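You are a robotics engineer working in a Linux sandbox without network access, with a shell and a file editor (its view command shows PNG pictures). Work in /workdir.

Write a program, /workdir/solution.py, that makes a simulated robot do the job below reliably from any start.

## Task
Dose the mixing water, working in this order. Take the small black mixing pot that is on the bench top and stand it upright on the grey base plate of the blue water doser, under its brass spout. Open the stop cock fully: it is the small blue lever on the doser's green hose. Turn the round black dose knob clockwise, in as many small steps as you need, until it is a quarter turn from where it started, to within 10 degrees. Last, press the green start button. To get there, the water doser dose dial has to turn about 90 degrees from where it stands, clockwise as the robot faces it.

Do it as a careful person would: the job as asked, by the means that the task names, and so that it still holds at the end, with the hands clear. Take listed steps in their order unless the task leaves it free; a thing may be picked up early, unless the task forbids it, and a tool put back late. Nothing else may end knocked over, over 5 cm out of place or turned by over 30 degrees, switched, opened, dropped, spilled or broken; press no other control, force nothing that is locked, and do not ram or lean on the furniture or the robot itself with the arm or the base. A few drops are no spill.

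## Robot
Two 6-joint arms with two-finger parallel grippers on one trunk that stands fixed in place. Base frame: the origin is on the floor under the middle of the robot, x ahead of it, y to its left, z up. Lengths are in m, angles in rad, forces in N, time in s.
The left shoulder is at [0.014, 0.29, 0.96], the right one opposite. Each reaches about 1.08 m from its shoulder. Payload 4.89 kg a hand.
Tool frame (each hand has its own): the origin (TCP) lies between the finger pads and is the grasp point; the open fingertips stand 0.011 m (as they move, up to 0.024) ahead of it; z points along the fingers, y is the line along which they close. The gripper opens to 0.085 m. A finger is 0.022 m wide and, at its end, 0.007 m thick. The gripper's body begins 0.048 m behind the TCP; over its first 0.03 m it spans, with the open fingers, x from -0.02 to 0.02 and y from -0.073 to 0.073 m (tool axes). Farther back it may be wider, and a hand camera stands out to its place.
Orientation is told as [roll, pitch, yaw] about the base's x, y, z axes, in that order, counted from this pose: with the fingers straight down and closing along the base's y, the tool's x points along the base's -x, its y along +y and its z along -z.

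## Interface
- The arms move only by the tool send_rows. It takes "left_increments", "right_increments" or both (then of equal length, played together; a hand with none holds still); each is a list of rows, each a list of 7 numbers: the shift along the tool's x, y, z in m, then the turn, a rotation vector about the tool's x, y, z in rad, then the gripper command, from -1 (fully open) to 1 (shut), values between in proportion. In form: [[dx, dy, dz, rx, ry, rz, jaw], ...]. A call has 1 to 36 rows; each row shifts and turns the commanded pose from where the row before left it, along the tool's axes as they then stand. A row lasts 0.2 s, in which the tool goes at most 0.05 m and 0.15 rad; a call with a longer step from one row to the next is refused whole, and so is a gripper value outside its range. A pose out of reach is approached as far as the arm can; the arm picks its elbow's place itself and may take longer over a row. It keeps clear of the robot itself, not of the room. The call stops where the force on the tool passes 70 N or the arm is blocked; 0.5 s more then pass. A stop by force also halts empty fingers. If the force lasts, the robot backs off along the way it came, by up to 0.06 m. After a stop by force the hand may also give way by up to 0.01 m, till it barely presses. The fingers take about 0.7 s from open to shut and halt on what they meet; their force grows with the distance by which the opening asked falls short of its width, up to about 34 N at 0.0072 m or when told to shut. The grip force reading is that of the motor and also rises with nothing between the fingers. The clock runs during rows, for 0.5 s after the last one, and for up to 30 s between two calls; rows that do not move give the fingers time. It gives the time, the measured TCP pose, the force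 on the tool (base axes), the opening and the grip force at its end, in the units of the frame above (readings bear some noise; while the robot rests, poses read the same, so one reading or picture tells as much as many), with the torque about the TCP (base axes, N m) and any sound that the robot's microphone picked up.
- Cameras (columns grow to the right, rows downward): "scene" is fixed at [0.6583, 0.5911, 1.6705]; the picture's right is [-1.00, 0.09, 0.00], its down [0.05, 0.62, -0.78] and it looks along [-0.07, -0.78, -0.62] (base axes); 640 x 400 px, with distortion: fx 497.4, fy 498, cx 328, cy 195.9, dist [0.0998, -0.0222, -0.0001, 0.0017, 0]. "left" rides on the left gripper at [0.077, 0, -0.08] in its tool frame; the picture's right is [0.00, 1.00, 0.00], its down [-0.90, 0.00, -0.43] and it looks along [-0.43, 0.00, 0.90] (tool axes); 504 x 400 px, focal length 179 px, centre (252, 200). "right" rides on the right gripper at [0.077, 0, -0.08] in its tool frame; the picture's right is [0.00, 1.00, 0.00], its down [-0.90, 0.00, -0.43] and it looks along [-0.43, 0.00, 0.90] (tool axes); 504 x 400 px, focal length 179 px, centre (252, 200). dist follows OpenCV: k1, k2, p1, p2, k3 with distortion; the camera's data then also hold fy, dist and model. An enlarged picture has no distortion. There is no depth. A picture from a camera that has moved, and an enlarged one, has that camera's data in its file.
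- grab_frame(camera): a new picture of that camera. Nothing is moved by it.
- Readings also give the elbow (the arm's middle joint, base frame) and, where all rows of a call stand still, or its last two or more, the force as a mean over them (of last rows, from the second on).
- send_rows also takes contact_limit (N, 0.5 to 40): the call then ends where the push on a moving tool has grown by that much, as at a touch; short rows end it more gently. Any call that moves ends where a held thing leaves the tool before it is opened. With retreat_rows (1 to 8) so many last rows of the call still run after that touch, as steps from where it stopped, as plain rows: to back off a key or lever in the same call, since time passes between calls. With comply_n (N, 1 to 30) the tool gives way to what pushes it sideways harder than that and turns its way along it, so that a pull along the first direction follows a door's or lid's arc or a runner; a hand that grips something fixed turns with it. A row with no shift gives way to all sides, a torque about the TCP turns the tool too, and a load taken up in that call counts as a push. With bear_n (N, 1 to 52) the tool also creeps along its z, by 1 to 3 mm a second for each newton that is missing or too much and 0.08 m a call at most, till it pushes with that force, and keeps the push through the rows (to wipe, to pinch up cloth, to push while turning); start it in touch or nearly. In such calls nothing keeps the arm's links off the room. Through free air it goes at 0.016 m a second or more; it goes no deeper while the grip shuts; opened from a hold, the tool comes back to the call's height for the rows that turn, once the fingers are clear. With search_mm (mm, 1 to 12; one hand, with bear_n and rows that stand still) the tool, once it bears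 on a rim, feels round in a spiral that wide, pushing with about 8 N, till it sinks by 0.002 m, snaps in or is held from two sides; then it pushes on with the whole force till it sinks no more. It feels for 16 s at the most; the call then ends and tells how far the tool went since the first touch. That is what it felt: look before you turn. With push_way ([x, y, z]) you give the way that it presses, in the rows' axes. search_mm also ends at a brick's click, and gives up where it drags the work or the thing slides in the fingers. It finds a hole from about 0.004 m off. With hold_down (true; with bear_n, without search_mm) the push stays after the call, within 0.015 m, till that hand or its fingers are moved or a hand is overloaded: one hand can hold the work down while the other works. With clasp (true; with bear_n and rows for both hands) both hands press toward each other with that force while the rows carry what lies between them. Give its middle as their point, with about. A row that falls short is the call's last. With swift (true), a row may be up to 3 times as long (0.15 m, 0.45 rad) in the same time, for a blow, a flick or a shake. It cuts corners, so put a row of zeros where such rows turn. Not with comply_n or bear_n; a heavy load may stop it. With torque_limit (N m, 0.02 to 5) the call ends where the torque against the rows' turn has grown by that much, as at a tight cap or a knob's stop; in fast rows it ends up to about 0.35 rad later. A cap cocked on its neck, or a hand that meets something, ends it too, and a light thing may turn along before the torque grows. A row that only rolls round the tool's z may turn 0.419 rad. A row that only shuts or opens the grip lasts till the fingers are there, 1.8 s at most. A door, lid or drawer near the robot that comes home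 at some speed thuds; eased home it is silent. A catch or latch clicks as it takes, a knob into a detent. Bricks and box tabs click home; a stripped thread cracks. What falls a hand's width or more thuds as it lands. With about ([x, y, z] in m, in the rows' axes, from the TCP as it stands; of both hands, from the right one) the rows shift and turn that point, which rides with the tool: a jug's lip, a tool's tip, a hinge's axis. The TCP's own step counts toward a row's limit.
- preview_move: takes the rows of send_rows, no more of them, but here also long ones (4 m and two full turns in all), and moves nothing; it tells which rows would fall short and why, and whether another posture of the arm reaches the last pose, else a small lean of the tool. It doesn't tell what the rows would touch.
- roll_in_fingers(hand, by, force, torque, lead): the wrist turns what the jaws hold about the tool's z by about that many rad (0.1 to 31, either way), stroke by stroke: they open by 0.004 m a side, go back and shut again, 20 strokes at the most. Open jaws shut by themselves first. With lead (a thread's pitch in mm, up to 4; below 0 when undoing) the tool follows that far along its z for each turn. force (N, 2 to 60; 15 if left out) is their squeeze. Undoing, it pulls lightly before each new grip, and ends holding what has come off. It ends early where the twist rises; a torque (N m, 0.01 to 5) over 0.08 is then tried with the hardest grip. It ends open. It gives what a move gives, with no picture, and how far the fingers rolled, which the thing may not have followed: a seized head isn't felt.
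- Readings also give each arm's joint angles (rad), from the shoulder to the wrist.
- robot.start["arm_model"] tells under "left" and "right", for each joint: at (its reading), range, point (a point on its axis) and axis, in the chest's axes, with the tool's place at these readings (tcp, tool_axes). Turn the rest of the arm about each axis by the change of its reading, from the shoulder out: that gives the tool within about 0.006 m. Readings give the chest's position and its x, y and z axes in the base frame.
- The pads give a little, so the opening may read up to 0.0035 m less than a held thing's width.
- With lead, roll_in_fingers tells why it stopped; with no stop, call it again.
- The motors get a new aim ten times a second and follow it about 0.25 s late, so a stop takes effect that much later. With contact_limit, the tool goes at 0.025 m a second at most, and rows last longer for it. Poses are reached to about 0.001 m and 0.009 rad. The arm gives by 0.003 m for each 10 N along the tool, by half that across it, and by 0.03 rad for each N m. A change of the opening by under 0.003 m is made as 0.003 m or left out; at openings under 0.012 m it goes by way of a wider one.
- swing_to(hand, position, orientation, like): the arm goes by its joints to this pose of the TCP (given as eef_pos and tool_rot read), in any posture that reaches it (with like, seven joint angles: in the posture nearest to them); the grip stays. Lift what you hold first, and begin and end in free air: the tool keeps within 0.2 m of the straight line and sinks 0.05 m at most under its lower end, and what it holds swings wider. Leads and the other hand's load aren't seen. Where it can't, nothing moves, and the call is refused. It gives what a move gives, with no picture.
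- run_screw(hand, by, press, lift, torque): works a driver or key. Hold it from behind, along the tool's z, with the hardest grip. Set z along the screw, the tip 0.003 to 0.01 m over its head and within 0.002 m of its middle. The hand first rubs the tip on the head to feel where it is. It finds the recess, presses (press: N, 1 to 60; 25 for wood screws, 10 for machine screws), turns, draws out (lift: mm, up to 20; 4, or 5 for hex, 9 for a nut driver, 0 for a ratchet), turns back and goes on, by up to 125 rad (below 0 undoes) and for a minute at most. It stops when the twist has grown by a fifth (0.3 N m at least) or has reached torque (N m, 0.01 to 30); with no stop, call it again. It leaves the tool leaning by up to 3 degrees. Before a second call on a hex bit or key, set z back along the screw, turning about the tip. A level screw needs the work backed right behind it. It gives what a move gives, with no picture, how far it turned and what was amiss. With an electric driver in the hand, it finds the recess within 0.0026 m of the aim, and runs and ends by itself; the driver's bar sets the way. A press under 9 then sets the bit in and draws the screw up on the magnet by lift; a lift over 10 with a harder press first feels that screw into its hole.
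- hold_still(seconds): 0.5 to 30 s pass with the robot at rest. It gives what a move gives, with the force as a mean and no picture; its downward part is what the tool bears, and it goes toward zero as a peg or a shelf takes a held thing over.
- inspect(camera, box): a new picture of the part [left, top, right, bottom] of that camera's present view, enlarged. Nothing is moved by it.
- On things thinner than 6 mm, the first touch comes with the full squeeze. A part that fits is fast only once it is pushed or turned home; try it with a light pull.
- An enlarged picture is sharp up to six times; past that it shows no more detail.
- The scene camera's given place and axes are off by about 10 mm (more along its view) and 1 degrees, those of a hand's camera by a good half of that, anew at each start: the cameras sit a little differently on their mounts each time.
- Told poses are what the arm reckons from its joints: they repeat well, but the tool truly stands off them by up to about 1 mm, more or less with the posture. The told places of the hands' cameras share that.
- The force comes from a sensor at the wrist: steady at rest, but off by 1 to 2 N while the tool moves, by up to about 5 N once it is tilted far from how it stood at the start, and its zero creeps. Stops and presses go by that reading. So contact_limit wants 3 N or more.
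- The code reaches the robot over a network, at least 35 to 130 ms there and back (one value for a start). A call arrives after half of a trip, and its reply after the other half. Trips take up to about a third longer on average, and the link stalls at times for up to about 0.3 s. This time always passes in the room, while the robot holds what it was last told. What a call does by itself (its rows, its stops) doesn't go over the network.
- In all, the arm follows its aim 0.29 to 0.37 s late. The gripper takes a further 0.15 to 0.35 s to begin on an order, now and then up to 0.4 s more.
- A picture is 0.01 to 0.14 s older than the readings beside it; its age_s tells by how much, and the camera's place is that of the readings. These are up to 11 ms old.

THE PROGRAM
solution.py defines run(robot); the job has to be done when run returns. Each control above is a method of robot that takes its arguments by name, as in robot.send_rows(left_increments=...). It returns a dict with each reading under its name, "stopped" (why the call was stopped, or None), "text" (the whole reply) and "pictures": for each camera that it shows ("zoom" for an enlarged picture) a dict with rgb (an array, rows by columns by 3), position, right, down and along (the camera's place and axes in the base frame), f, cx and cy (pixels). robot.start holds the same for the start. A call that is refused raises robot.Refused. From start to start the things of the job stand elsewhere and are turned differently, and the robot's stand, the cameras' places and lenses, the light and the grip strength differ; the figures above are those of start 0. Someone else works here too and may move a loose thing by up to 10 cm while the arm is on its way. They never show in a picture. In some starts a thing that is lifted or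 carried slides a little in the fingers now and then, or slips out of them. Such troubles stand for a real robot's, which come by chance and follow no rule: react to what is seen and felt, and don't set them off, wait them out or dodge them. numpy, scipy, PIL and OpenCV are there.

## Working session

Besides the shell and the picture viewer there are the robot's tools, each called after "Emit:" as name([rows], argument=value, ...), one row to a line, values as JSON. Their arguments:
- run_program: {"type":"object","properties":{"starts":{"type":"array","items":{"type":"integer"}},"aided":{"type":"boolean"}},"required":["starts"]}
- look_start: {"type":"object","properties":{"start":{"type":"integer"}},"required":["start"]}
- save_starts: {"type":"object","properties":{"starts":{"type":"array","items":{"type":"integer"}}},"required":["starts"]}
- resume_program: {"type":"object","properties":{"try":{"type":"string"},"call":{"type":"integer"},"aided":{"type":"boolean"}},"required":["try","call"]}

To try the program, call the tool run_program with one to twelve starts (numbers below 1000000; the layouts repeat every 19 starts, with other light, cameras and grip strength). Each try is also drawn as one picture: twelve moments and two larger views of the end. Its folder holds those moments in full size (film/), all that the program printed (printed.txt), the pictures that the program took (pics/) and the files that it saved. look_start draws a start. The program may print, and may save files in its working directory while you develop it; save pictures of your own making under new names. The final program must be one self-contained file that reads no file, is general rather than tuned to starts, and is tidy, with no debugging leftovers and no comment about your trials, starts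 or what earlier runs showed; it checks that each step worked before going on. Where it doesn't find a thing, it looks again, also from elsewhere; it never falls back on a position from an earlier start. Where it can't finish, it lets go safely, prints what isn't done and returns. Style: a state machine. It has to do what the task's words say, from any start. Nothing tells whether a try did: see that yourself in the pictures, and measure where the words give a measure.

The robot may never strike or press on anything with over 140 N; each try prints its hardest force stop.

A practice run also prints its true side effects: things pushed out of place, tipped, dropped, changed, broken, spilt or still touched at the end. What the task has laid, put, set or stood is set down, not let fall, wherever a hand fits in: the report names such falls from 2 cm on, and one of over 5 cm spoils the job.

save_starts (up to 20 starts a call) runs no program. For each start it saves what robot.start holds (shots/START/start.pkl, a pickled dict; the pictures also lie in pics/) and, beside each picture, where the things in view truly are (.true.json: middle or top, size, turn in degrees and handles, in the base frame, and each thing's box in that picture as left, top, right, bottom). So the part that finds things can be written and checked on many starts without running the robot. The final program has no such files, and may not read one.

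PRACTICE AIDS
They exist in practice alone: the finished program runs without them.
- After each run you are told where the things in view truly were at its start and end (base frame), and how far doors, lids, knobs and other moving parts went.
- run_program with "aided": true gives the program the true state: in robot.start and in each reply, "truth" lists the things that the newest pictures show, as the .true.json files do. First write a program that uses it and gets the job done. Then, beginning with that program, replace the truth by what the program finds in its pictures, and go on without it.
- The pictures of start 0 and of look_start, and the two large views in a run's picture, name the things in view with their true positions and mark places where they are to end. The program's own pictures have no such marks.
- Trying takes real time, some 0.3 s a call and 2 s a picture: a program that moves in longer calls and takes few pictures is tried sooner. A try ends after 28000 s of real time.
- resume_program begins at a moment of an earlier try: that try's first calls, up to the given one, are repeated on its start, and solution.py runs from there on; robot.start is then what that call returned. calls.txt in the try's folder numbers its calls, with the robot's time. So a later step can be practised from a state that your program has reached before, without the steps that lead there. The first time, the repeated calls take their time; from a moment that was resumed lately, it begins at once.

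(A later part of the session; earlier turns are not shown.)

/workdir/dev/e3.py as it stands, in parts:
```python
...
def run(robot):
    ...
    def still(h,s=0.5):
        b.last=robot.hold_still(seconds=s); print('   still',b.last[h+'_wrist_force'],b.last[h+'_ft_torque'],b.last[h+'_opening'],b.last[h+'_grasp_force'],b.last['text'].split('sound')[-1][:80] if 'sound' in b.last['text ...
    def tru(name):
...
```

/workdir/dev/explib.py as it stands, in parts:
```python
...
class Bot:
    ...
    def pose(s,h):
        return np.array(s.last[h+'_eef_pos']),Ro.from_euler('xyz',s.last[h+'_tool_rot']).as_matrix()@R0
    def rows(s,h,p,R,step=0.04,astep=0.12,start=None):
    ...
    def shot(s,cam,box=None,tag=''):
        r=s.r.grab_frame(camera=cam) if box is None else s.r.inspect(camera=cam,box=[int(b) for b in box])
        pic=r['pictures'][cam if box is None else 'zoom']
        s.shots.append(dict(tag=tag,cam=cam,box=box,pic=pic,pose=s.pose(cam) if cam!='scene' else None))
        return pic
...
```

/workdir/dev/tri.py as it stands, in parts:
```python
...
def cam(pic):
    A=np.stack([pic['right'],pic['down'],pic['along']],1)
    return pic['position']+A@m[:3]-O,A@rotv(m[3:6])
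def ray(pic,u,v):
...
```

View /workdir/dev/m.png

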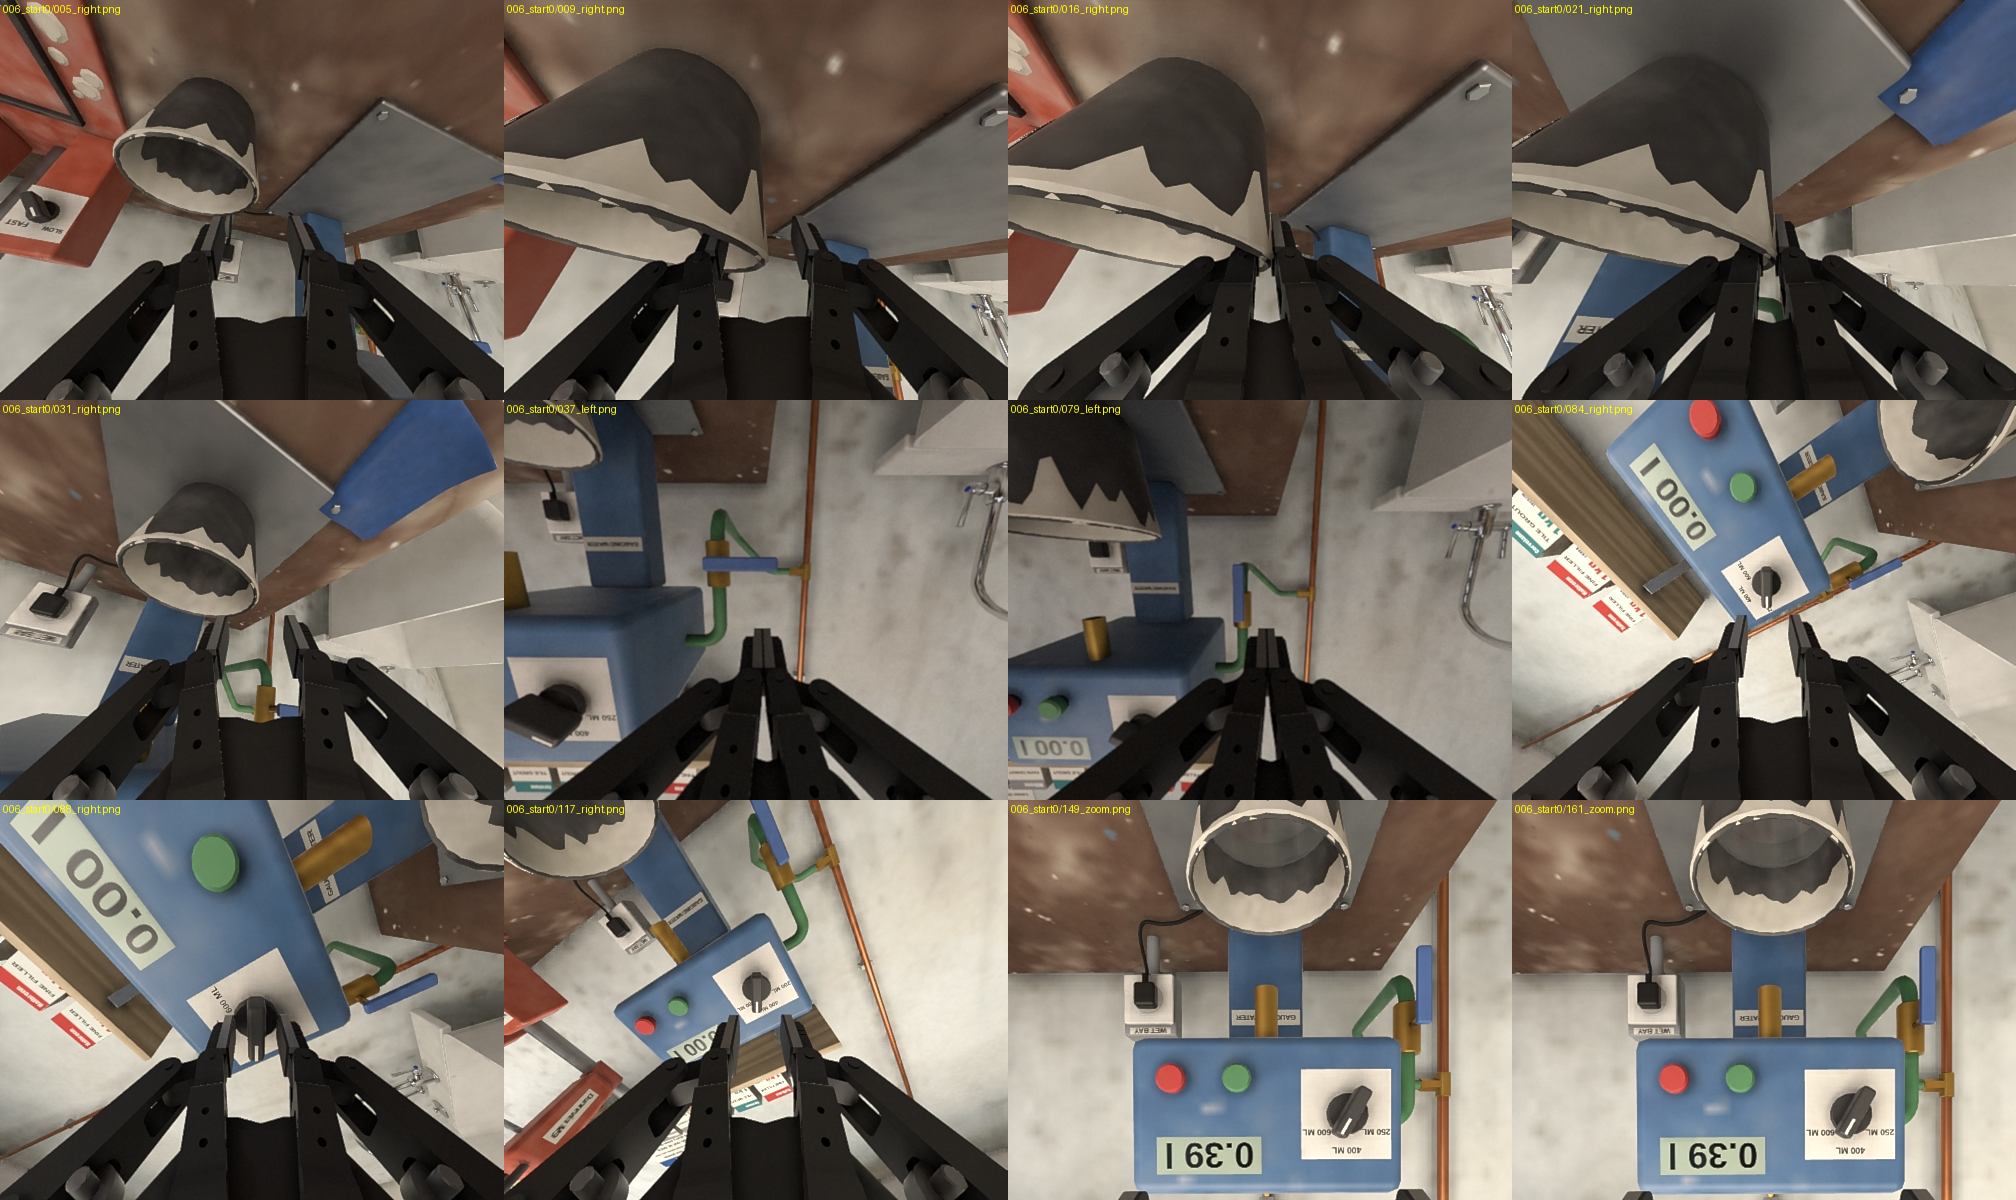

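```bash
cd /workdir; cat > dev/main.py <<'E'
"""Dose the mixing water: pot under the spout, stop cock open, dose knob a quarter turn, start.

A hand camera finds the doser's panel; several views of it give the doser's pose and the
camera's true mount. The controls are taken from the doser's dimensions, the pot is found in
pictures. Each move is chosen from candidates by its clearance, and each step is checked in a
picture before the state machine goes on.

Poses are 4 x 4 matrices, lengths are in m and angles in degrees. The doser's frame has its
origin on the base plate under the spout, x into the panel, y to the left and z up. Angles of
knob and lever count clockwise from straight up, as the robot faces them.
"""
from collections import Counter, namedtuple
from itertools import product

import cv2
import numpy as np
from scipy.ndimage import map_coordinates
from scipy.optimize import least_squares
from scipy.spatial.transform import Rotation

# ---------------------------------------------------------------- dimensions

# The doser, in its own frame. Labels are (y from, y to, z from, z to) on the panel.
PANEL_X = -0.0306
PANEL_CENTRE = np.array([PANEL_X, 0.0, 0.328])
DIAL_LABEL = (0.0294, 0.1066, 0.2894, 0.3666)
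DISPLAY = (-0.0952, -0.005, 0.347, 0.379)
START_BUTTON = np.array([-0.043, -0.025, 0.298])
STOP_BUTTON = np.array([-0.043, -0.080, 0.298])
KNOB_TOP = np.array([-0.0585, 0.068, 0.328])
LEVER_HUB = np.array([0.046, 0.170, 0.218])
LEVER_OPEN = -180.0
BENCH_Z = -0.012

# What the arms keep clear of: (lower corner, upper corner) in the doser's frame.
FIXTURES = {
    "bench": ((-0.25, -3.0, -0.9), (0.42, 0.25, BENCH_Z)),
    "base plate": ((-0.11, -0.13, BENCH_Z), (0.20, 0.13, 0.004)),
    "wall": ((0.41, -3.0, -0.9), (0.60, 3.0, 2.0)),
    "shelf": ((0.12, -3.0, 0.62), (0.42, 0.30, 1.2)),
    "sink": ((-0.30, 0.42, -0.9), (0.42, 1.30, 0.10)),
    "housing": ((-0.03, -0.116, 0.258), (0.19, 0.116, 0.415)),
    "column": ((0.14, -0.05, 0.0), (0.20, 0.05, 0.258)),
    "spout": ((-0.011, -0.011, 0.208), (0.011, 0.011, 0.258)),
    "buttons": ((-0.045, -0.093, 0.285), (-0.03, -0.012, 0.311)),
    "knob": ((-0.059, 0.046, 0.306), (-0.03, 0.090, 0.350)),
    "lever": ((0.042, 0.160, 0.143), (0.050, 0.245, 0.228)),
    "valve": ((0.059, 0.155, 0.13), (0.090, 0.185, 0.35)),
    "hose": ((0.11, 0.15, 0.11), (0.42, 0.50, 0.28)),
    "cord": ((0.18, -0.22, BENCH_Z), (0.28, -0.05, 0.02)),
    "socket": ((0.24, -0.25, BENCH_Z), (0.42, -0.15, 0.17)),
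    "mixer foot": ((-0.125, -0.675, BENCH_Z), (0.25, -0.424, 0.02)),
    "mixer controls": ((0.065, -0.675, 0.0), (0.25, -0.425, 0.22)),
    "mixer paddle": ((-0.04, -0.59, 0.16), (0.04, -0.51, 0.37)),
    "mixer head": ((-0.055, -0.60, 0.365), (0.22, -0.50, 0.63)),
    "mixer handle": ((-0.115, -0.595, 0.40), (-0.05, -0.505, 0.425)),
    "vessels": ((-0.08, -1.40, BENCH_Z), (0.42, -0.72, 0.25)),
}
# The robot's own trunk and mast, in the base frame.
TRUNK = (((-0.15, -0.56, 0.0), (0.18, 0.56, 0.81)), ((-0.15, -0.08, 0.81), (0.06, 0.08, 1.7)))

# The pot. Its frame has its origin in the middle of its foot.
POT_HEIGHT = 0.111
POT_RADIUS = 0.075
POT_FLARE = 7.5
RIM_OUTER, RIM_INNER = 0.0738, 0.069
CARRY_HEIGHT = 0.015

# The hand, in the tool frame.
OPEN = 0.085
FINGERTIP = 0.024
CAMERA = np.array([0.077, 0.0, -0.08])
SIGHT = np.array([-0.15, 0.0, 0.989])  # a line of sight that passes well clear of the fingers

# Clearances of a move, and what counts as done.
LEAST_MARGIN, AMPLE_MARGIN = 0.004, 0.035
POT_TOLERANCE = 0.015
LEVER_TOLERANCE = 4.0
KNOB_TURN, KNOB_TOLERANCE = 90.0, 4.0


class Setback(Exception):
    """A step did not go as planned."""


# ---------------------------------------------------------------- poses

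def shift(x, y, z):
    pose = np.eye(4)
    pose[:3, 3] = x, y, z
    return pose


def turn(axes, angles):
    pose = np.eye(4)
    pose[:3, :3] = Rotation.from_euler(axes, angles, degrees=True).as_matrix()
    return pose


def attitude(heading, tilt, roll=0.0):
    """The tool, from pointing down, raised by tilt toward heading and rolled about itself."""
    return turn("ZYZ", (heading, 180.0 - tilt, roll))


def carried(pose, points):
    return np.asarray(points) @ pose[:3, :3].T + pose[:3, 3]


def backed(pose, distance):
    return pose @ shift(0, 0, -distance)


def unit(vectors):
    return vectors / (np.linalg.norm(vectors, axis=-1, keepdims=True) + 1e-12)


def difference(a, b):
    """Shift and rotation vector (rad) that lead from poses a to poses b, in the axes of a."""
    step = np.linalg.inv(a) @ b
    spin = Rotation.from_matrix(step[..., :3, :3].reshape(-1, 3, 3)).as_rotvec()
    return step[..., :3, 3], spin.reshape(step.shape[:-2] + (3,))


def displaced(pose, offset, spin):
    step = np.zeros(offset.shape[:-1] + (4, 4))
    step[..., :3, :3] = Rotation.from_rotvec(spin.reshape(-1, 3)).as_matrix().reshape(
        spin.shape + (3,))
    step[..., :3, 3] = offset
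    step[..., 3, 3] = 1.0
    return pose @ step


def blend(a, b, share):
    offset, spin = difference(a, b)
    return displaced(a, offset * share, spin * share)


def sweep(keys, step, swing):
    """Straight paths through key poses (..., keys, 4, 4), in steps of at most step and swing."""
    keys = np.asarray(keys)
    path = [keys[..., :1, :, :]]
    for i in range(keys.shape[-3] - 1):
        start = keys[..., i:i + 1, :, :]
        offset, spin = difference(start, keys[..., i + 1:i + 2, :, :])
        count = int(max(np.linalg.norm(offset, axis=-1).max() / step,
                        np.degrees(np.linalg.norm(spin, axis=-1).max()) / swing)) + 1
        shares = np.arange(1, count + 1)[:, None] / count
        path.append(displaced(start, offset * shares, spin * shares))
    return np.concatenate(path, axis=-3)


# A way to do something: key poses of the tool, and how far it is from the preferred way.
Plan = namedtuple("Plan", "keys rank")


def plans_from(make_keys, *choices):
    """A plan for each combination of the choices, which are listed best first."""
    return [Plan(make_keys(*(value for _, value in picks)), sum(rank for rank, _ in picks))
            for picks in product(*(enumerate(choice) for choice in choices))]


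def viewpoints(target, distances, headings, tilts, rolls=(0,)):
    def keys(distance, heading, tilt, roll):
        return [shift(*target) @ attitude(heading, tilt, roll)
                @ shift(*-(CAMERA + distance * SIGHT))]
    return plans_from(keys, distances, headings, tilts, rolls)


def around(middle, step, count):
    """middle, then its neighbours on both sides, nearest first."""
    return [middle] + [middle + sign * step * i for i in range(1, count + 1) for sign in (1, -1)]


# ---------------------------------------------------------------- pictures

class View:
    """A picture and its camera; mount corrects the camera's told place."""

    def __init__(self, picture, mount):
        self.rgb = cv2.GaussianBlur(picture["rgb"].astype(np.float32), (0, 0), 0.7)
        self.told = shift(*picture["position"])
        self.told[:3, :3] = np.transpose([picture[axis] for axis in ("right", "down", "along")])
        self.focal, self.centre = picture["f"], np.array([picture["cx"], picture["cy"]])
        self.set_mount(mount)

    def set_mount(self, mount):
        self.pose = displaced(self.told, mount[:3], mount[3:])

    def project(self, points):
        local = (points - self.pose[:3, 3]) @ self.pose[:3, :3]
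        return self.centre + self.focal * local[..., :2] / np.maximum(local[..., 2:], 1e-3)

    def ray(self, pixel):
        return unit(self.pose[:3, :3] @ np.append((pixel - self.centre) / self.focal, 1.0))

    def scale(self, point):
        """Pixels to a metre at that point."""
        return self.focal / ((point - self.pose[:3, 3]) @ self.pose[:3, 2])

    def brightness(self):
        return np.log(self.rgb.mean(axis=2) + 10.0)

    def excess(self, colour, over):
        """By what share of the light one colour channel outweighs another."""
        first, second = (self.rgb[..., "rgb".index(name)] for name in (colour, over))
        return (first - second) / (self.rgb.sum(axis=2) + 20.0)


def sample(image, pixels):
    """The image at these pixels; NaN outside it."""
    return map_coordinates(image, [pixels[..., 1] - 0.5, pixels[..., 0] - 0.5], order=1,
                           cval=np.nan)


# Model points on an edge, with the pixels where the edge was seen and its normals there.
Edges = namedtuple("Edges", "view points pixels normals")


def find_edges(view, image, pose, outline, reach, least_rise):
    """Look across an outline (points, tangents, way to the bright side) for the steepest rise."""
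    points, tangents, bright = outline
    at, ahead, aside = (view.project(carried(pose, points + 0.001 * way))
                        for way in (0, tangents, bright))
    normals = unit(ahead - at)[:, ::-1] * (1, -1)
    normals *= np.sign(np.sum(normals * (aside - at), axis=1, keepdims=True))
    reach = max(reach * view.scale(carried(pose, points.mean(axis=0))), 2.0)
    steps = np.arange(-reach - 1.5, reach + 1.6, 0.25)
    profiles = sample(image, at[:, None] + steps[:, None] * normals[:, None])
    rises = np.nan_to_num(np.gradient(profiles, axis=1)).clip(min=0)
    windows = rises[:, 6:-6].argmax(axis=1)[:, None] + np.arange(13)
    weights = np.take_along_axis(rises, windows, axis=1)
    offsets = (weights * steps[windows]).sum(axis=1) / (weights.sum(axis=1) + 1e-9)
    good = (weights.sum(axis=1) > least_rise) & np.isfinite(profiles).all(axis=1)
    return Edges(view, points[good], (at + offsets[:, None] * normals)[good], normals[good])


def edge_errors(edges, pose):
    misses = edges.view.project(carried(pose, edges.points)) - edges.pixels
    return np.sum(misses * edges.normals, axis=1)


def fit(errors, guess):
    return least_squares(errors, guess, loss="cauchy", f_scale=0.7, x_scale=1e-3).x


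def level_pose(values):
    """The pose of an upright thing from x, y, z and its heading in rad."""
    return shift(*values[:3]) @ turn("z", np.degrees(values[3]))


def label_outline():
    """The borders of dial label and display, which are pale on the blue panel."""
    points, tangents, inward = [], [], []
    for y0, y1, z0, z1 in (DIAL_LABEL, DISPLAY):
        corners = np.array([(PANEL_X, y, z) for y, z in ((y0, z0), (y1, z0), (y1, z1), (y0, z1))])
        for a, b in zip(corners, np.roll(corners, -1, axis=0)):
            for share in np.linspace(0.12, 0.88, 8):
                points.append(a + share * (b - a))
                tangents.append(unit(b - a))
                inward.append(np.cross((1, 0, 0), unit(b - a)))
    return np.array(points), np.array(tangents), np.array(inward)


def round_spots(mask):
    """Middles and widths of the compact blobs in a mask."""
    _, _, stats, middles = cv2.connectedComponentsWithStats(mask.astype(np.uint8))
    return [(middle + 0.5, max(width, height))
            for (_, _, width, height, area), middle in zip(stats[1:], middles[1:])
            if area >= 8 and area > 0.3 * max(width, height) ** 2]


def poses_from_buttons(view, green, red):
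    """For each heading, where the doser stands if its buttons are seen at these pixels."""
    rays = view.ray(green), view.ray(red)
    across = np.vstack([np.eye(3) - np.outer(ray, ray) for ray in rays])
    solver = np.linalg.pinv(across)
    for heading in np.arctan2(rays[0][1], rays[0][0]) + np.radians(np.arange(-70, 71, 2)):
        facing = level_pose((0, 0, 0, heading))
        wanted = np.concatenate([
            across[3 * i:3 * i + 3] @ (view.pose[:3, 3] - carried(facing, button + (0.002, 0, 0)))
            for i, button in enumerate((START_BUTTON, STOP_BUTTON))])
        place = solver @ wanted
        if np.linalg.norm(across @ place - wanted) < 0.003:
            yield np.append(place, heading)


def spot_panel(view):
    """The doser's x, y, z and heading with the label edges that show it, or None."""
    outline = points, _, inward = label_outline()
    blue = view.excess("b", "r")
    greens = round_spots((view.excess("g", "b") > 0.03) & (view.excess("g", "r") > 0.07))
    reds = round_spots(view.excess("r", "g") > 0.22)
    best, best_score = None, 0.08
    for (green, green_width), (red, red_width) in product(greens, reds):
        if not (0.5 < green_width / red_width < 2.0
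                and 1.0 < np.linalg.norm(green - red) / green_width < 4.0):
            continue
        for values in poses_from_buttons(view, green, red):
            outside, inside = (sample(blue, view.project(carried(level_pose(values), spots)))
                               for spots in (points - 0.004 * inward, points + 0.003 * inward))
            score = np.nan_to_num(outside - inside).clip(max=0.2).mean()
            if score > best_score:
                best, best_score = values, score
    if best is None:
        return None
    pale = np.log(view.rgb[..., 0] + 10.0)
    for reach in (0.004, 0.002):
        edges = find_edges(view, pale, level_pose(best), outline, reach, 0.2)
        if len(edges.points) < 0.7 * len(points):
            return None
        best = fit(lambda values: edge_errors(edges, level_pose(values)), best)
    if np.median(np.abs(edge_errors(edges, level_pose(best)))) > 1.0:
        return None
    return best, edges


def wall_points(foot, toward, azimuths, radius, depth):
    """Points round upright pots at foot, at azimuths from the bearing toward the camera."""
    angles = toward[:, None] + np.radians(azimuths)
    ring = np.stack([radius * np.cos(angles), radius * np.sin(angles),
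                     np.full(angles.shape, POT_HEIGHT - depth)], axis=-1)
    return foot[:, None] + ring


def pot_likeness(view, feet):
    """How much a pot at each foot would look like the black one with its pale, crusted rim."""
    eye = view.pose[:3, 3] - feet
    toward = np.arctan2(eye[:, 1], eye[:, 0])
    near, far = np.linspace(-50, 50, 7), np.linspace(125, 235, 7)
    pale = [(near, 0.074, 0.007), (far, 0.068, 0.008)]
    black = [(near[1:-1], 0.063, 0.07), (near[1:-1], 0.060, 0.095), (near[::2], 0.04, 0.0)]
    pale, black = ([view.project(wall_points(feet, toward, *ring)) for ring in rings]
                   for rings in (pale, black))
    black = np.concatenate(black, axis=1)
    brightness = view.brightness()
    rim = np.min([np.quantile(sample(brightness, ring), 0.3, axis=1) for ring in pale], axis=0)
    body = np.quantile(sample(brightness, black), 0.75, axis=1)
    tint = np.abs(np.median(sample(view.excess("b", "r"), black), axis=1)
                  - np.median(sample(view.excess("b", "r"), np.hstack(pale)), axis=1))
    return np.nan_to_num(rim - body - 8.0 * (tint - 0.1).clip(min=0), nan=-1.0)


def rim_outline(view, pot):
    """The upper edge of the pale crust: outside on the pot's near side, inside on its far side."""
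    angles = np.radians(np.arange(0, 360, 6))
    out = np.stack([np.cos(angles), np.sin(angles), 0 * angles], axis=1)
    top = np.array([0, 0, POT_HEIGHT])
    eye = carried(np.linalg.inv(pot), view.pose[:3, 3])
    facing = np.sum(unit(eye - top - RIM_OUTER * out) * (out - (0, 0, 0.13)), axis=1)
    points = top + out * np.where(facing > 0, RIM_OUTER, RIM_INNER)[:, None]
    seen = np.abs(facing) > 0.12
    return points[seen], np.cross((0, 0, 1), out[seen]), np.tile((0, 0, -1.0), (seen.sum(), 1))


def spot_pot(view, doser, lower, upper):
    """The pot's pose in the doser's frame, sought between two corners on the bench, or None."""
    x, y = np.meshgrid(*(np.arange(a, b, 0.005) for a, b in zip(lower, upper)))
    on_plate = (np.abs(y) < 0.15) & (x > -0.13)
    feet = np.stack([x, y, np.where(on_plate, 0.0, BENCH_Z)], axis=-1).reshape(-1, 3)
    likeness = pot_likeness(view, carried(doser, feet))
    if likeness.max() < 0.45:
        return None

    def pose(values):
        lean = turn("xy", np.degrees(values[3:]))
        return shift(*values[:3]) @ shift(0, 0, POT_HEIGHT) @ lean @ shift(0, 0, -POT_HEIGHT)

    guess = np.append(feet[likeness.argmax()], (0.0, 0.0))
    found = guess
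    for reach in (0.012, 0.007, 0.004):
        outline = rim_outline(view, doser @ pose(found))
        edges = find_edges(view, view.brightness(), doser @ pose(found), outline, reach, 0.15)
        if len(edges.points) < 0.5 * len(outline[0]):
            return None
        found = fit(lambda values: np.append(edge_errors(edges, doser @ pose(values)),
                                             (values - guess)[2:] / (0.01, 0.05, 0.05)), found)
    if np.median(np.abs(edge_errors(edges, doser @ pose(found)))) > 1.0:
        return None
    return pose(found)


def stripe_angle(view, image, hub, angles, radii, width, least_contrast):
    """The angle at which a bright stripe points away from hub, in its y-z plane, or None."""
    def contrast(angle, offset):
        across, along = np.meshgrid(np.linspace(-width, width, 16) + offset,
                                    np.linspace(*radii, 12), indexing="ij")
        spots = np.stack([0 * along, across, along], axis=-1)
        levels = sample(image, view.project(carried(hub @ turn("x", angle), spots))).mean(axis=1)
        return np.nan_to_num(levels[4:12].mean() - (levels[:4].mean() + levels[12:].mean()) / 2)

    offsets = np.linspace(-0.5, 0.5, 11) * width
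    rough, _ = max(product(angles, offsets[1::2]), key=lambda pick: contrast(*pick))
    best = max(product(rough + np.arange(-8, 8.1, 0.5), offsets), key=lambda pick: contrast(*pick))
    return best[0] if contrast(*best) > least_contrast else None


def display_face(view, doser):
    """The display, seen square on."""
    y0, y1, z0, z1 = DISPLAY
    y, z = np.meshgrid(np.arange(y1, y0, -0.0005), np.arange(z1, z0, -0.0005))
    spots = carried(doser, np.stack([np.full(y.shape, PANEL_X), y, z], axis=-1))
    return np.nan_to_num(sample(view.rgb[..., 1], view.project(spots)))


def same_reading(a, b):
    return cv2.matchTemplate(a, b[5:-5, 5:-5], cv2.TM_CCOEFF_NORMED).max() > 0.94


# ---------------------------------------------------------------- the arms

def box_distance(points, lower, upper):
    gaps = np.maximum(np.maximum(lower - points, points - upper), 0)
    return np.sqrt(np.einsum("...i,...i", gaps, gaps))


def segment_distance(points, a, b):
    a, line = a[..., None, :], (b - a)[..., None, :]
    share = np.sum((points - a) * line, axis=-1) / np.sum(line * line, axis=-1)
    return np.linalg.norm(points - a - share.clip(0, 1)[..., None] * line, axis=-1)


def pot_distance(points, pot):
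    local = carried(np.linalg.inv(pot), points)
    out = np.hypot(local[..., 0], local[..., 1]) - POT_RADIUS
    return np.hypot(out.clip(min=0), (local[..., 2] - POT_HEIGHT).clip(min=0))


FINGER_BALLS = 6


def hand_balls(opening):
    """Balls (x, y, z, radius) that fill the hand; the first FINGER_BALLS are the fingers."""
    half = opening / 2
    pairs = [(half + 0.003, 0.013, 0.012), (half + 0.004, -0.004, 0.013),
             (half + 0.014, -0.025, 0.018), (0.035 + half / 2, -0.048, 0.019),
             (0.048, -0.068, 0.021)]
    return np.array([(0, sign * y, z, radius) for y, z, radius in pairs for sign in (1, -1)]
                    + [(0, 0, -0.068, 0.024), (0, 0, -0.11, 0.04), (0, 0, -0.135, 0.04),
                       (-0.038, 0, -0.08, 0.025), (-0.038, 0, -0.105, 0.025),
                       (0.081, 0, -0.097, 0.024), (0.052, 0, -0.115, 0.014)])


class Arm:
    """One arm: its readings, its shape at a pose of the tool, and its plain moves."""

    def __init__(self, robot, name):
        self.robot, self.name = robot, name
        self.side = 1 if name == "right" else -1
        self.readings = robot.start
        self.command = self.pose()
        self.opening = OPEN
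        self.mount = np.zeros(6)
        self.surveyed = False
        self.rest = shift(0.32, -0.47 * self.side, 1.36) @ attitude(0, 0)

        model = robot.start["arm_model"][name]
        base, shoulder, _, elbow, wrist, knuckle, flange = np.array(model["point"])
        hub = knuckle + model["axis"][5] * np.dot(flange - knuckle, model["axis"][5])
        self.base = base + robot.start["chest position"]
        self.upper_arm, self.forearm = np.linalg.norm(wrist - elbow), None
        self.forearm = np.linalg.norm(wrist - elbow)
        self.shoulder_offset = np.linalg.norm(shoulder - base)
        self.upper_arm = np.linalg.norm(np.cross(elbow - shoulder, model["axis"][1]))
        self.wrist_offset = abs(np.dot(knuckle - base, model["axis"][1]))
        self.knuckle_length = np.linalg.norm(hub - knuckle)
        self.hand_length = np.linalg.norm(model["tcp"] - hub)

    def reading(self, what):
        return self.readings[f"{self.name}_{what}"]

    def pose(self):
        return (shift(*self.reading("eef_pos")) @ turn("xyz", np.degrees(self.reading("tool_rot")))
                @ attitude(0, 0))

    def links(self, poses):
        """The links as capsules (end, end, radius), and how far the joints are from trouble."""
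        tool, up = poses[..., :3, 2], np.array([0.0, 0.0, 1.0])
        hub = poses[..., :3, 3] - self.hand_length * tool
        x, y = hub[..., 0] - self.base[0], hub[..., 1] - self.base[1]
        bearing = np.arctan2(y, x) + self.side * np.arccos(
            (self.wrist_offset / np.hypot(x, y)).clip(max=1))
        inward = np.stack([np.cos(bearing), np.sin(bearing), 0 * bearing], axis=-1)
        bend = self.side * np.cross(tool, inward)
        knuckle = hub - self.knuckle_length * unit(bend)
        wrist = knuckle - self.wrist_offset * inward
        span = np.linalg.norm(wrist - self.base, axis=-1, keepdims=True)
        along = (span ** 2 + self.upper_arm ** 2 - self.forearm ** 2) / (2 * span)
        rise = np.sqrt((self.upper_arm ** 2 - along ** 2).clip(min=0))
        line = (wrist - self.base) / span
        elbow = self.base + along * line + rise * self.side * np.cross(line, inward)
        outer = self.shoulder_offset * inward
        capsules = [(self.base - 0.15 * up + 0 * hub, self.base + 0 * hub, 0.065),
                    (self.base + outer, elbow + outer, 0.055), (elbow, wrist, 0.042),
                    (elbow, elbow + outer, 0.06), (wrist - 0.02 * inward, knuckle, 0.042),
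                    (knuckle - 0.015 * unit(bend), hub, 0.042),
                    (hub - 0.02 * tool, hub + 0.1 * tool, 0.042)]
        ease = np.min([self.upper_arm + self.forearm - 0.005 - span[..., 0],
                       span[..., 0] - 0.2,
                       np.hypot(x, y) - self.wrist_offset - 0.04,
                       0.15 * (np.linalg.norm(bend, axis=-1) - 0.3),
                       0.1 * (0.85 - np.sum(unit(bend) * poses[..., :3, 0], axis=-1))], axis=0)
        return capsules, ease

    def follow(self, keys, step=0.03, swing=7.0, **limits):
        """Go through the key poses; tells whether the last one was reached without a stop."""
        path = sweep([self.command, *keys], step, swing)
        rows = np.hstack([*difference(path[:-1], path[1:]),
                          np.full((len(path) - 1, 1), 1 - 2 * self.opening / OPEN)])
        for part in np.array_split(rows, -(-len(rows) // 36)):
            self.readings = self.robot.send_rows(**{f"{self.name}_increments": part.tolist()},
                                                 **limits)
            if self.readings["stopped"]:
                self.command = self.pose()
                return False
        self.command = path[-1]
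        return True

    def settle(self):
        """In free air the readings tell where the commanded pose has drifted to."""
        self.readings = self.robot.hold_still(seconds=0.5)
        gap = np.linalg.norm(difference(self.command, self.pose())[0])
        self.command = blend(self.command, self.pose(), 1.0 if gap > 0.002 else 0.5)

    def grip(self, opening):
        """Drive the fingers to an opening; gives the one they reached."""
        if opening != self.opening:
            self.opening = opening
            self.follow([self.command])
        return self.reading("opening")

    def look(self, target=None, radius=None):
        """A picture from the hand, enlarged to a radius round the target if one is given."""
        if target is None:
            return View(self.robot.grab_frame(camera=self.name)["pictures"][self.name], self.mount)
        wide = self.robot.start["pictures"][self.name]
        camera = self.pose() @ shift(*CAMERA) @ turn("YZ", (-25.5, 90))
        x, y, depth = carried(np.linalg.inv(camera), target)
        middle = np.array([wide["cx"], wide["cy"]]) + wide["f"] * np.array([x, y]) / depth
        half = wide["f"] * radius / depth
        size = wide["rgb"].shape[1::-1]
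        box = np.concatenate([(middle - half).clip(0, size), (middle + half).clip(0, size)])
        reply = self.robot.inspect(camera=self.name, box=[int(edge) for edge in box])
        return View(reply["pictures"]["zoom"], self.mount)


class Planner:
    """Tells how much room an arm has along its paths."""

    def __init__(self):
        self.doser = None
        self.pot = None

    def margins(self, arm, keys, opening, other, other_pose, touching=()):
        """The least clearance along each path; the fingers may meet what touching names."""
        poses = sweep(keys, 0.025, 10.0)
        capsules, margin = arm.links(poses)
        balls = hand_balls(opening)
        hand = np.einsum("...ij,bj->...bi", poses[..., :3, :3], balls[:, :3])
        hand += poses[..., None, :3, 3]
        points, radii = [hand], [balls[:, 3]]
        for (a, b, radius), count in zip(capsules[1:], (7, 9, 3, 4, 3, 4)):
            points.append(np.linspace(a, b, count, axis=-2))
            radii.append(np.full(count, radius))
        points, radii = np.concatenate(points, axis=-2), np.concatenate(radii)

        for a, b, radius in capsules[:3]:
            margin = np.minimum(margin, (segment_distance(hand, a, b) - balls[:, 3] - radius).min(-1))
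        gaps = np.min([box_distance(points, *np.array(box)) for box in TRUNK], axis=0)
        for a, b, radius in other.links(other_pose)[0] + [
                (other_pose[:3, 3], backed(other_pose, 0.12)[:3, 3], 0.1)]:
            gaps = np.minimum(gaps, segment_distance(points, a, b) - radius - 0.02)
        if self.doser is not None:
            points = carried(np.linalg.inv(self.doser), points)
            for name, distance in self.distances(points):
                if name in touching:
                    distance[..., :FINGER_BALLS] = np.inf
                gaps = np.minimum(gaps, distance)
        return np.minimum(margin, (gaps - radii).min(axis=-1)).min(axis=-1)

    def distances(self, points):
        for name, box in FIXTURES.items():
            yield name, box_distance(points, *np.array(box))
        if self.pot is not None:
            yield "pot", pot_distance(points, self.pot)

    def route(self, arm, goal, other):
        """Key poses that lead the arm to the goal, straight or by a detour; None if none do."""
        def rate(keys):
            return self.margins(arm, keys, arm.opening, other, other.command)

        start = arm.command
        enough = min(AMPLE_MARGIN, rate([[start], [goal]]).min()) - 0.005
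        if rate([[start, goal]])[0] >= max(enough, LEAST_MARGIN / 2):
            return [goal]
        steps = list(product((0, -0.1, -0.2, 0.1), (0, 0.15, -0.15), (0, 0.08, 0.2)))
        vias = [shift(*step) @ blend(start, goal, share) for step in steps for share in (0, 0.5, 1)]
        margins = rate([[start, via, goal] for via in vias])
        lengths = [sum(np.linalg.norm((via - end)[:3, 3]) for end in (start, goal)) for via in vias]
        best = np.argmax(np.minimum(margins, enough) - 0.005 * np.array(lengths))
        return [vias[best], goal] if margins[best] >= min(enough, LEAST_MARGIN) else None


def carry_waypoint(pot):
    """The place by way of which the pot gets to the spout past the things on the bench."""
    start = np.append(pot[:2, 3], CARRY_HEIGHT)
    goal = np.array([0.0, 0.0, CARRY_HEIGHT])
    x, y = np.meshgrid(np.arange(-0.3, 0.2, 0.02), np.arange(-0.7, 0.4, 0.02))
    vias = np.stack([x.ravel(), y.ravel(), np.full(x.size, CARRY_HEIGHT)], axis=1)
    vias = np.vstack([(start + goal) / 2, vias])
    lead = 0.04 * unit(vias - start)
    paths = np.concatenate([np.linspace(start + lead, vias, 20), np.linspace(vias, goal, 20)])
    room = np.full(len(vias), 0.02)
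    for lower, upper in np.array(list(FIXTURES.values())):
        if upper[2] > CARRY_HEIGHT and lower[2] < CARRY_HEIGHT + POT_HEIGHT:
            gaps = box_distance(paths[..., :2], lower[:2], upper[:2]) - POT_RADIUS
            room = np.minimum(room, gaps.min(axis=0))
    lengths = np.linalg.norm(vias - start, axis=1) + np.linalg.norm(vias - goal, axis=1)
    return vias[np.argmax((room - 0.1 * lengths).round(5))]


def rim_grip(side, tilt):
    """The tool in the pot's frame, pinching its left (1) or right (-1) wall below the rim."""
    pads = shift(0, side * 0.068, POT_HEIGHT - 0.015) @ turn("x", -side * POT_FLARE)
    return backed(pads @ attitude(0, tilt), 0.006)


# ---------------------------------------------------------------- the job

class Job:
    """The state machine. A state returns the next one; after a Setback it is taken up again."""

    STEPS = ("stand the pot under the spout", "open the stop cock", "turn the dose knob",
             "press the start button")
    POT_OPENING, KNOB_OPENING = 0.045, 0.03
    POT_STANDOFF = 0.11

    def __init__(self, robot):
        self.robot = robot
        self.arms = {name: Arm(robot, name) for name in ("right", "left")}
        self.arm = self.arms["right"]
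        self.planner = Planner()
        self.doser_values = None
        self.sightings = []
        self.pot_keys = None
        self.knob_start = None
        self.idle_display = None
        self.way_out = []
        self.holding = False
        self.done = set()
        self.visits = Counter()

    def run(self):
        state = self.find_doser
        while state is not None:
            self.visits[state] += 1
            if self.visits[state] > 8:
                break
            try:
                state = state()
            except (Setback, self.robot.Refused) as setback:
                print(f"{state.__name__}: {setback}")
                self.let_go()
                if state in (self.grasp_pot, self.carry_pot):
                    state = self.find_pot
        self.finish()

    # ------------------------------------------------------------ moving and looking

    @property
    def doser(self):
        return self.planner.doser

    def other(self, arm):
        return self.arms["left" if arm.name == "right" else "right"]

    def travel(self, arm, goal):
        route = self.planner.route(arm, goal, self.other(arm))
        if route is None:
            raise Setback(f"no free way for the {arm.name} arm")
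        for pose in route:
            if not arm.follow([pose]):
                raise Setback(f"the {arm.name} arm was stopped: {arm.readings['stopped']}")
        arm.settle()
        if np.linalg.norm((arm.pose() - goal)[:3, 3]) > 0.015:
            raise Setback(f"the {arm.name} arm fell short")

    def park(self, arm):
        if np.linalg.norm((arm.command - arm.rest)[:3, 3]) > 0.02:
            self.travel(arm, arm.rest)

    def choose(self, plans, opening, touching=(), arms=None):
        """The arm and the key poses (base frame) of the plan that leaves most room."""
        keys = self.doser @ np.array([plan.keys for plan in plans])
        ranks = np.array([plan.rank for plan in plans])
        best = None
        for arm in arms or (self.arm, self.other(self.arm)):
            other = self.other(arm)
            margins = self.planner.margins(arm, keys, opening, other, other.rest, touching)
            scores = np.where(margins < LEAST_MARGIN, -np.inf, np.minimum(margins, AMPLE_MARGIN)
                              - 0.0006 * ranks + (0.008 if arm is self.arm else 0))
            if np.isfinite(scores.max()) and (best is None or scores.max() > best[0]):
                best = scores.max(), arm, keys[scores.argmax()]
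                note('choose', arm.name, 'margin', margins[scores.argmax()], 'best', margins.max(), 'rank', ranks[scores.argmax()])  # DEV
        if best is None:
            raise Setback("no arm has room for it")
        return best[1:]

    def take(self, arm):
        """Make this the working arm; its camera is surveyed on the panel before its first use."""
        self.park(self.other(arm))
        self.arm = arm
        if self.doser is not None and not arm.surveyed:
            self.survey_panel(arm)

    def look_from(self, plans, target=None, radius=None, arms=None):
        """A picture from the best of these viewpoints, by the working arm where it can."""
        try:
            arm, keys = self.choose(plans, OPEN, arms=[self.arm])
        except Setback:
            arm, keys = self.choose(plans, OPEN, arms=arms)
            self.take(arm)
        self.travel(arm, keys[0])
        return arm.look(None if target is None else carried(self.doser, target), radius)

    def withdraw(self):
        """Back out of the work by the way that was noted on going in."""
        way_out, self.way_out = self.way_out, []
        if way_out and not self.arm.follow(way_out, step=0.015):
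            raise Setback("the way back is blocked")
        self.arm.settle()

    def let_go(self):
        """Set down what the hand holds, open it and draw it back."""
        arm = self.arm
        if self.holding and arm.reading("opening") > 0.003:
            arm.follow([shift(0, 0, -0.06) @ arm.command], step=0.002, contact_limit=4)
        if self.way_out:
            if self.holding:
                arm.grip(self.POT_OPENING)
            self.holding, self.way_out = False, []
            arm.follow([backed(arm.command, 0.1)], step=0.015, contact_limit=20)
        arm.settle()

    # ------------------------------------------------------------ the doser

    def find_doser(self):
        """Look round from close by the robot until the panel is seen."""
        for height, bearing in product((1.35, 1.25), (-15, -45, 15, 45)):
            arm = self.arms["right" if bearing < 0 else "left"]
            self.take(arm)
            self.travel(arm, turn("z", bearing) @ shift(0.45, 0, height) @ attitude(0, 55))
            seen = spot_panel(arm.look())
            if seen is not None:
                self.doser_values = seen[0]
                self.planner.doser = level_pose(seen[0])
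                note('rough doser', seen[0])  # DEV
                return self.survey_doser
        raise Setback("the doser is not in sight")

    def survey_doser(self):
        try:
            self.take(self.arm)
        except Setback:
            self.planner.doser = None
            return self.find_doser
        return self.find_pot

    def survey_panel(self, arm):
        """See the panel from several sides and rolls; fit doser and camera mounts to it all."""
        count = 0
        for heading, tilt, roll in ((0, 55, 0), (20, 75, 65), (25, 85, 0), (-15, 75, -65),
                                    (10, 65, -30), (0, 70, 35)):
            plans = viewpoints(PANEL_CENTRE, (0.28, 0.24, 0.33), around(heading, 12, 2),
                               around(tilt, 8, 1), around(roll, 15, 1))
            try:
                self.travel(arm, self.choose(plans, arm.opening, arms=[arm])[1][0])
            except Setback:
                continue
            seen = spot_panel(arm.look(carried(self.doser, PANEL_CENTRE), 0.15))
            if seen is None:
                note('panel not seen')  # DEV
                continue
            self.sightings.append((arm, seen[1]))
            count += 1
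            if count >= 4 and self.fit_sightings():
                arm.surveyed = True
                return
        raise Setback(f"the {arm.name} camera could not measure the panel")

    def fit_sightings(self):
        arms = list(self.arms.values())
        spread = np.tile((0.01, 0.01, 0.01, 0.02, 0.02, 0.02), len(arms))

        def errors(values):
            mounts = dict(zip(arms, values[4:].reshape(-1, 6)))
            for arm, edges in self.sightings:
                edges.view.set_mount(mounts[arm])
            doser = level_pose(values)
            return np.concatenate([edge_errors(edges, doser) for _, edges in self.sightings]
                                  + [values[4:] / spread])

        guess = np.concatenate([self.doser_values] + [arm.mount for arm in arms])
        values = fit(errors, least_squares(errors, guess, x_scale=1e-3).x)
        note('fit', values[:3], np.degrees(values[3]), values[4:] * 1000, np.median(np.abs(errors(values))))  # DEV
        if np.median(np.abs(errors(values))) > 0.8:
            return False
        self.doser_values, self.planner.doser = values[:4], level_pose(values)
        for arm, mount in zip(arms, values[4:].reshape(-1, 6)):
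            arm.mount = mount
        return True

    # ------------------------------------------------------------ the pot

    def pot_stands_right(self):
        pot = self.planner.pot
        note('pot', pot[:3, 3], 'tilt', np.degrees(np.arccos(min(1, pot[2, 2]))))  # DEV
        return (np.hypot(*pot[:2, 3]) < POT_TOLERANCE and abs(pot[2, 3]) < 0.008
                and pot[2, 2] > np.cos(np.radians(5)))

    def see_pot_near(self, place):
        """Look for the pot round a place from where the hand is; tells whether it was seen."""
        pot = spot_pot(self.arm.look(), self.doser, place[:2] - 0.13, place[:2] + 0.13)
        if pot is not None:
            self.planner.pot = pot
        return pot is not None

    def find_pot(self):
        self.done.discard(self.STEPS[0])
        self.arm.grip(self.POT_OPENING)
        places = [(0.0, -0.27), (0.0, 0.0), (0.15, -0.3), (-0.05, -0.55), (0.0, 0.2)]
        if self.planner.pot is not None:
            places.insert(0, self.planner.pot[:2, 3])
        for x, y in places:
            try:
                view = self.look_from(viewpoints((x, y, 0.08), (0.4, 0.34, 0.46),
                                                 around(0, 15, 3), (42, 35, 50)))
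            except Setback:
                continue
            pot = spot_pot(view, self.doser, (-0.25, max(y - 0.4, -1.0)), (0.36, min(y + 0.4, 0.25)))
            if pot is not None:
                self.planner.pot = pot
                return self.check_pot if self.pot_stands_right() else self.grasp_pot
        raise Setback("the pot is not in sight")

    def plan_pot(self):
        """Key poses: standoff, grasp, lifted, waypoint, over the plate, set down, standoff."""
        pot = self.planner.pot
        via = carry_waypoint(pot)

        def keys(side, tilt, heading, change):
            grip = rim_grip(side, tilt)
            grasp = pot @ turn("z", heading) @ grip
            lifted = shift(*pot[:2, 3], max(CARRY_HEIGHT, pot[2, 3] + 0.01))
            down = turn("z", heading + change) @ grip
            return [backed(grasp, self.POT_STANDOFF), grasp, lifted @ turn("z", heading) @ grip,
                    shift(*via) @ turn("z", heading + change / 2) @ grip,
                    shift(0, 0, CARRY_HEIGHT) @ down, down, backed(down, self.POT_STANDOFF)]

        plans = plans_from(keys, (1, -1), (35, 25, 45), around(15, 20, 3), around(0, 25, 2))
        return self.choose(plans, self.POT_OPENING, touching=("pot",))

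    def grasp_pot(self):
        """Look again from close by, since the pot may be moved, then pinch its wall."""
        arm, keys = self.plan_pot()
        self.take(arm)
        arm.grip(self.POT_OPENING)
        self.travel(arm, keys[0])
        expected = self.planner.pot
        if not self.see_pot_near(expected[:3, 3]):
            return self.find_pot
        note('pot close', self.planner.pot[:3, 3], 'tilt', np.degrees(np.arccos(min(1, self.planner.pot[2, 2]))))  # DEV
        if np.linalg.norm((self.planner.pot - expected)[:3, 3]) > 0.015:
            return self.grasp_pot
        correction = self.doser @ self.planner.pot @ np.linalg.inv(self.doser @ expected)
        keys[:2] = correction @ keys[:2]
        keys[2, :2, 3] += (self.doser @ (self.planner.pot - expected))[:2, 3]
        self.pot_keys = keys
        self.way_out = [keys[0]]
        arm.follow([keys[0]])
        if not arm.follow([keys[1]], step=0.005, contact_limit=5):
            raise Setback("the fingers met something before the pot's wall was between them")
        self.holding = True
        if not 0.003 < arm.grip(0.0) < 0.015:
            raise Setback("the fingers did not shut on the pot's wall")
        note('gripped', arm.reading('opening'), arm.reading('wrist_force'))  # DEV
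        return self.carry_pot

    def carry_pot(self):
        """Carry the pot low and by feel, and lower it until the plate bears it."""
        arm = self.arm
        _, _, lifted, via, over, down, _ = self.pot_keys
        for pose in (lifted, via, over):
            reached = arm.follow([pose], step=0.01, swing=4.0, contact_limit=6)
            note('carry', reached, arm.readings['stopped'], arm.reading('opening'), arm.reading('wrist_force'), arm.reading('ft_torque'), arm.readings['clock'])  # DEV
            arm.look()  # DEV
            self.planner.pot = shift(*(np.linalg.inv(self.doser) @ arm.command
                                       @ np.linalg.inv(down) @ self.doser)[:2, 3], 0)
            if arm.reading("opening") < 0.003:
                raise Setback("the pot slipped out of the fingers")
            if not reached:
                raise Setback(f"the carry was stopped: {arm.readings['stopped']}")
        arm.follow([shift(0, 0, -0.012) @ down], step=0.002, contact_limit=4)
        note('set down', arm.readings['stopped'], arm.reading('opening'), arm.reading('wrist_force'), (arm.pose() - down)[:3, 3])  # DEV
        arm.grip(self.POT_OPENING)
        self.holding = False
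        self.way_out = [backed(arm.command, self.POT_STANDOFF)]
        self.withdraw()
        return self.check_pot

    def check_pot(self):
        if not (self.see_pot_near(np.zeros(3)) and self.pot_stands_right()):
            return self.find_pot
        self.done.add(self.STEPS[0])
        return self.open_cock

    # ------------------------------------------------------------ the stop cock

    def read_lever(self):
        middle = LEVER_HUB + (0, 0.025, -0.025)
        for heading in (0, 20, -20):
            view = self.look_from(viewpoints(middle, (0.28, 0.34, 0.4), around(heading, 10, 2),
                                             (72, 80, 62)), middle, 0.075)
            angle = stripe_angle(view, view.excess("b", "r"),
                                 self.doser @ shift(*LEVER_HUB) @ shift(-0.003, 0, 0),
                                 np.arange(-190, -79, 4), (0.02, 0.066), 0.015, 0.08)
            note('lever', angle)  # DEV
            if angle is not None:
                return angle
        raise Setback("the lever is not in sight")

    def open_cock(self):
        """Push the lever round with the shut fingertips until its stop is felt."""
        angle = self.read_lever()
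        if angle < LEVER_OPEN + LEVER_TOLERANCE:
            self.done.add(self.STEPS[1])
            return self.turn_knob

        def keys(heading, tilt, roll):
            def behind(lever):
                place = carried(shift(*LEVER_HUB) @ turn("x", lever), (0, -0.022, 0.056))
                return backed(shift(*place) @ attitude(heading, tilt, roll), FINGERTIP - 0.012)
            arc = [behind(lever) for lever in np.linspace(angle + 12, LEVER_OPEN, 9)]
            return [backed(arc[0], 0.1), *arc, backed(shift(0, 0.015, 0) @ arc[-1], 0.12)]

        plans = plans_from(keys, around(0, 10, 3), (80, 90, 70, 60), around(0, 45, 2))
        arm, keys = self.choose(plans, 0.0, touching=("lever", "valve"))
        self.take(arm)
        self.travel(arm, keys[0])
        arm.grip(0.0)
        self.way_out = [keys[0]]
        if not arm.follow([keys[1]], step=0.005, contact_limit=6):
            raise Setback("the fingers met something on the way to the lever")
        left = self.doser[:3, 1]
        limit = min(5 + 2 * self.visits[self.open_cock], 14)
        if arm.follow(keys[2:-2], step=0.005, contact_limit=limit):
            arm.follow([keys[-2], shift(*-0.015 * left) @ keys[-2]], step=0.002, contact_limit=limit)
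        note('lever pushed', arm.readings['stopped'], arm.reading('wrist_force'), (arm.pose() - keys[-2])[:3, 3])  # DEV
        eased = shift(*0.012 * left) @ arm.command
        self.way_out = [eased, backed(eased, 0.12)]
        self.withdraw()
        return self.open_cock

    # ------------------------------------------------------------ the dose knob

    def read_knob(self):
        for heading in (0, 15, -15):
            view = self.look_from(viewpoints(KNOB_TOP, (0.2, 0.25), around(heading, 8, 2),
                                             (80, 72)), KNOB_TOP, 0.04)
            angle = stripe_angle(view, view.brightness(), self.doser @ shift(*KNOB_TOP),
                                 np.arange(-180, 180, 4), (0.008, 0.017), 0.0028, 0.35)
            note('knob', angle)  # DEV
            if angle is not None:
                return angle
        raise Setback("the knob's pointer is not in sight")

    def turn_knob(self):
        """Grip the knob's bar, roll the hand by what is missing, and read the pointer again."""
        angle = self.read_knob()
        if self.knob_start is None:
            self.knob_start = angle
        missing = (self.knob_start + KNOB_TURN - angle + 180) % 360 - 180
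        if abs(missing) < KNOB_TOLERANCE:
            self.done.add(self.STEPS[2])
            return self.press_start

        def keys(share, flip):
            start, end = (backed(shift(*KNOB_TOP) @ attitude(0, 90, angle + flip + roll),
                                 FINGERTIP - 0.016) for roll in (0, share * missing))
            return [backed(start, 0.06), start, end, backed(end, 0.06)]

        arm, keys = self.choose(plans_from(keys, (1.0, 0.5), (0, 180)), self.KNOB_OPENING,
                                touching=("knob", "housing"))
        self.take(arm)
        self.travel(arm, keys[0])
        arm.grip(self.KNOB_OPENING)
        self.way_out = [keys[0]]
        if not arm.follow([keys[1]], step=0.005, contact_limit=6):
            raise Setback("the fingers met something on the way to the knob")
        if 0.007 < arm.grip(0.0) < 0.018:
            note('knob gripped', arm.reading('opening'), arm.reading('wrist_force'))  # DEV
            arm.follow([keys[2]], swing=4.0, torque_limit=0.6)
            note('knob turned', arm.readings['stopped'], arm.reading('wrist_force'), arm.reading('ft_torque'))  # DEV
        arm.grip(self.KNOB_OPENING)
        self.way_out = [backed(arm.command, 0.06)]
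        self.withdraw()
        return self.turn_knob

    # ------------------------------------------------------------ the start button

    def read_display(self):
        middle = np.array([PANEL_X, np.mean(DISPLAY[:2]), np.mean(DISPLAY[2:])])
        view = self.look_from(viewpoints(middle, (0.24, 0.28), around(0, 10, 3), (75, 65)),
                              middle, 0.06)
        return display_face(view, self.doser)

    def press_start(self):
        """With the pot seen in its place once more, press until the button bottoms."""
        self.look_from(viewpoints((0, 0, 0.08), (0.32, 0.38), around(0, 15, 3), (45, 50, 40)))
        if not (self.see_pot_near(np.zeros(3)) and self.pot_stands_right()):
            return self.find_pot
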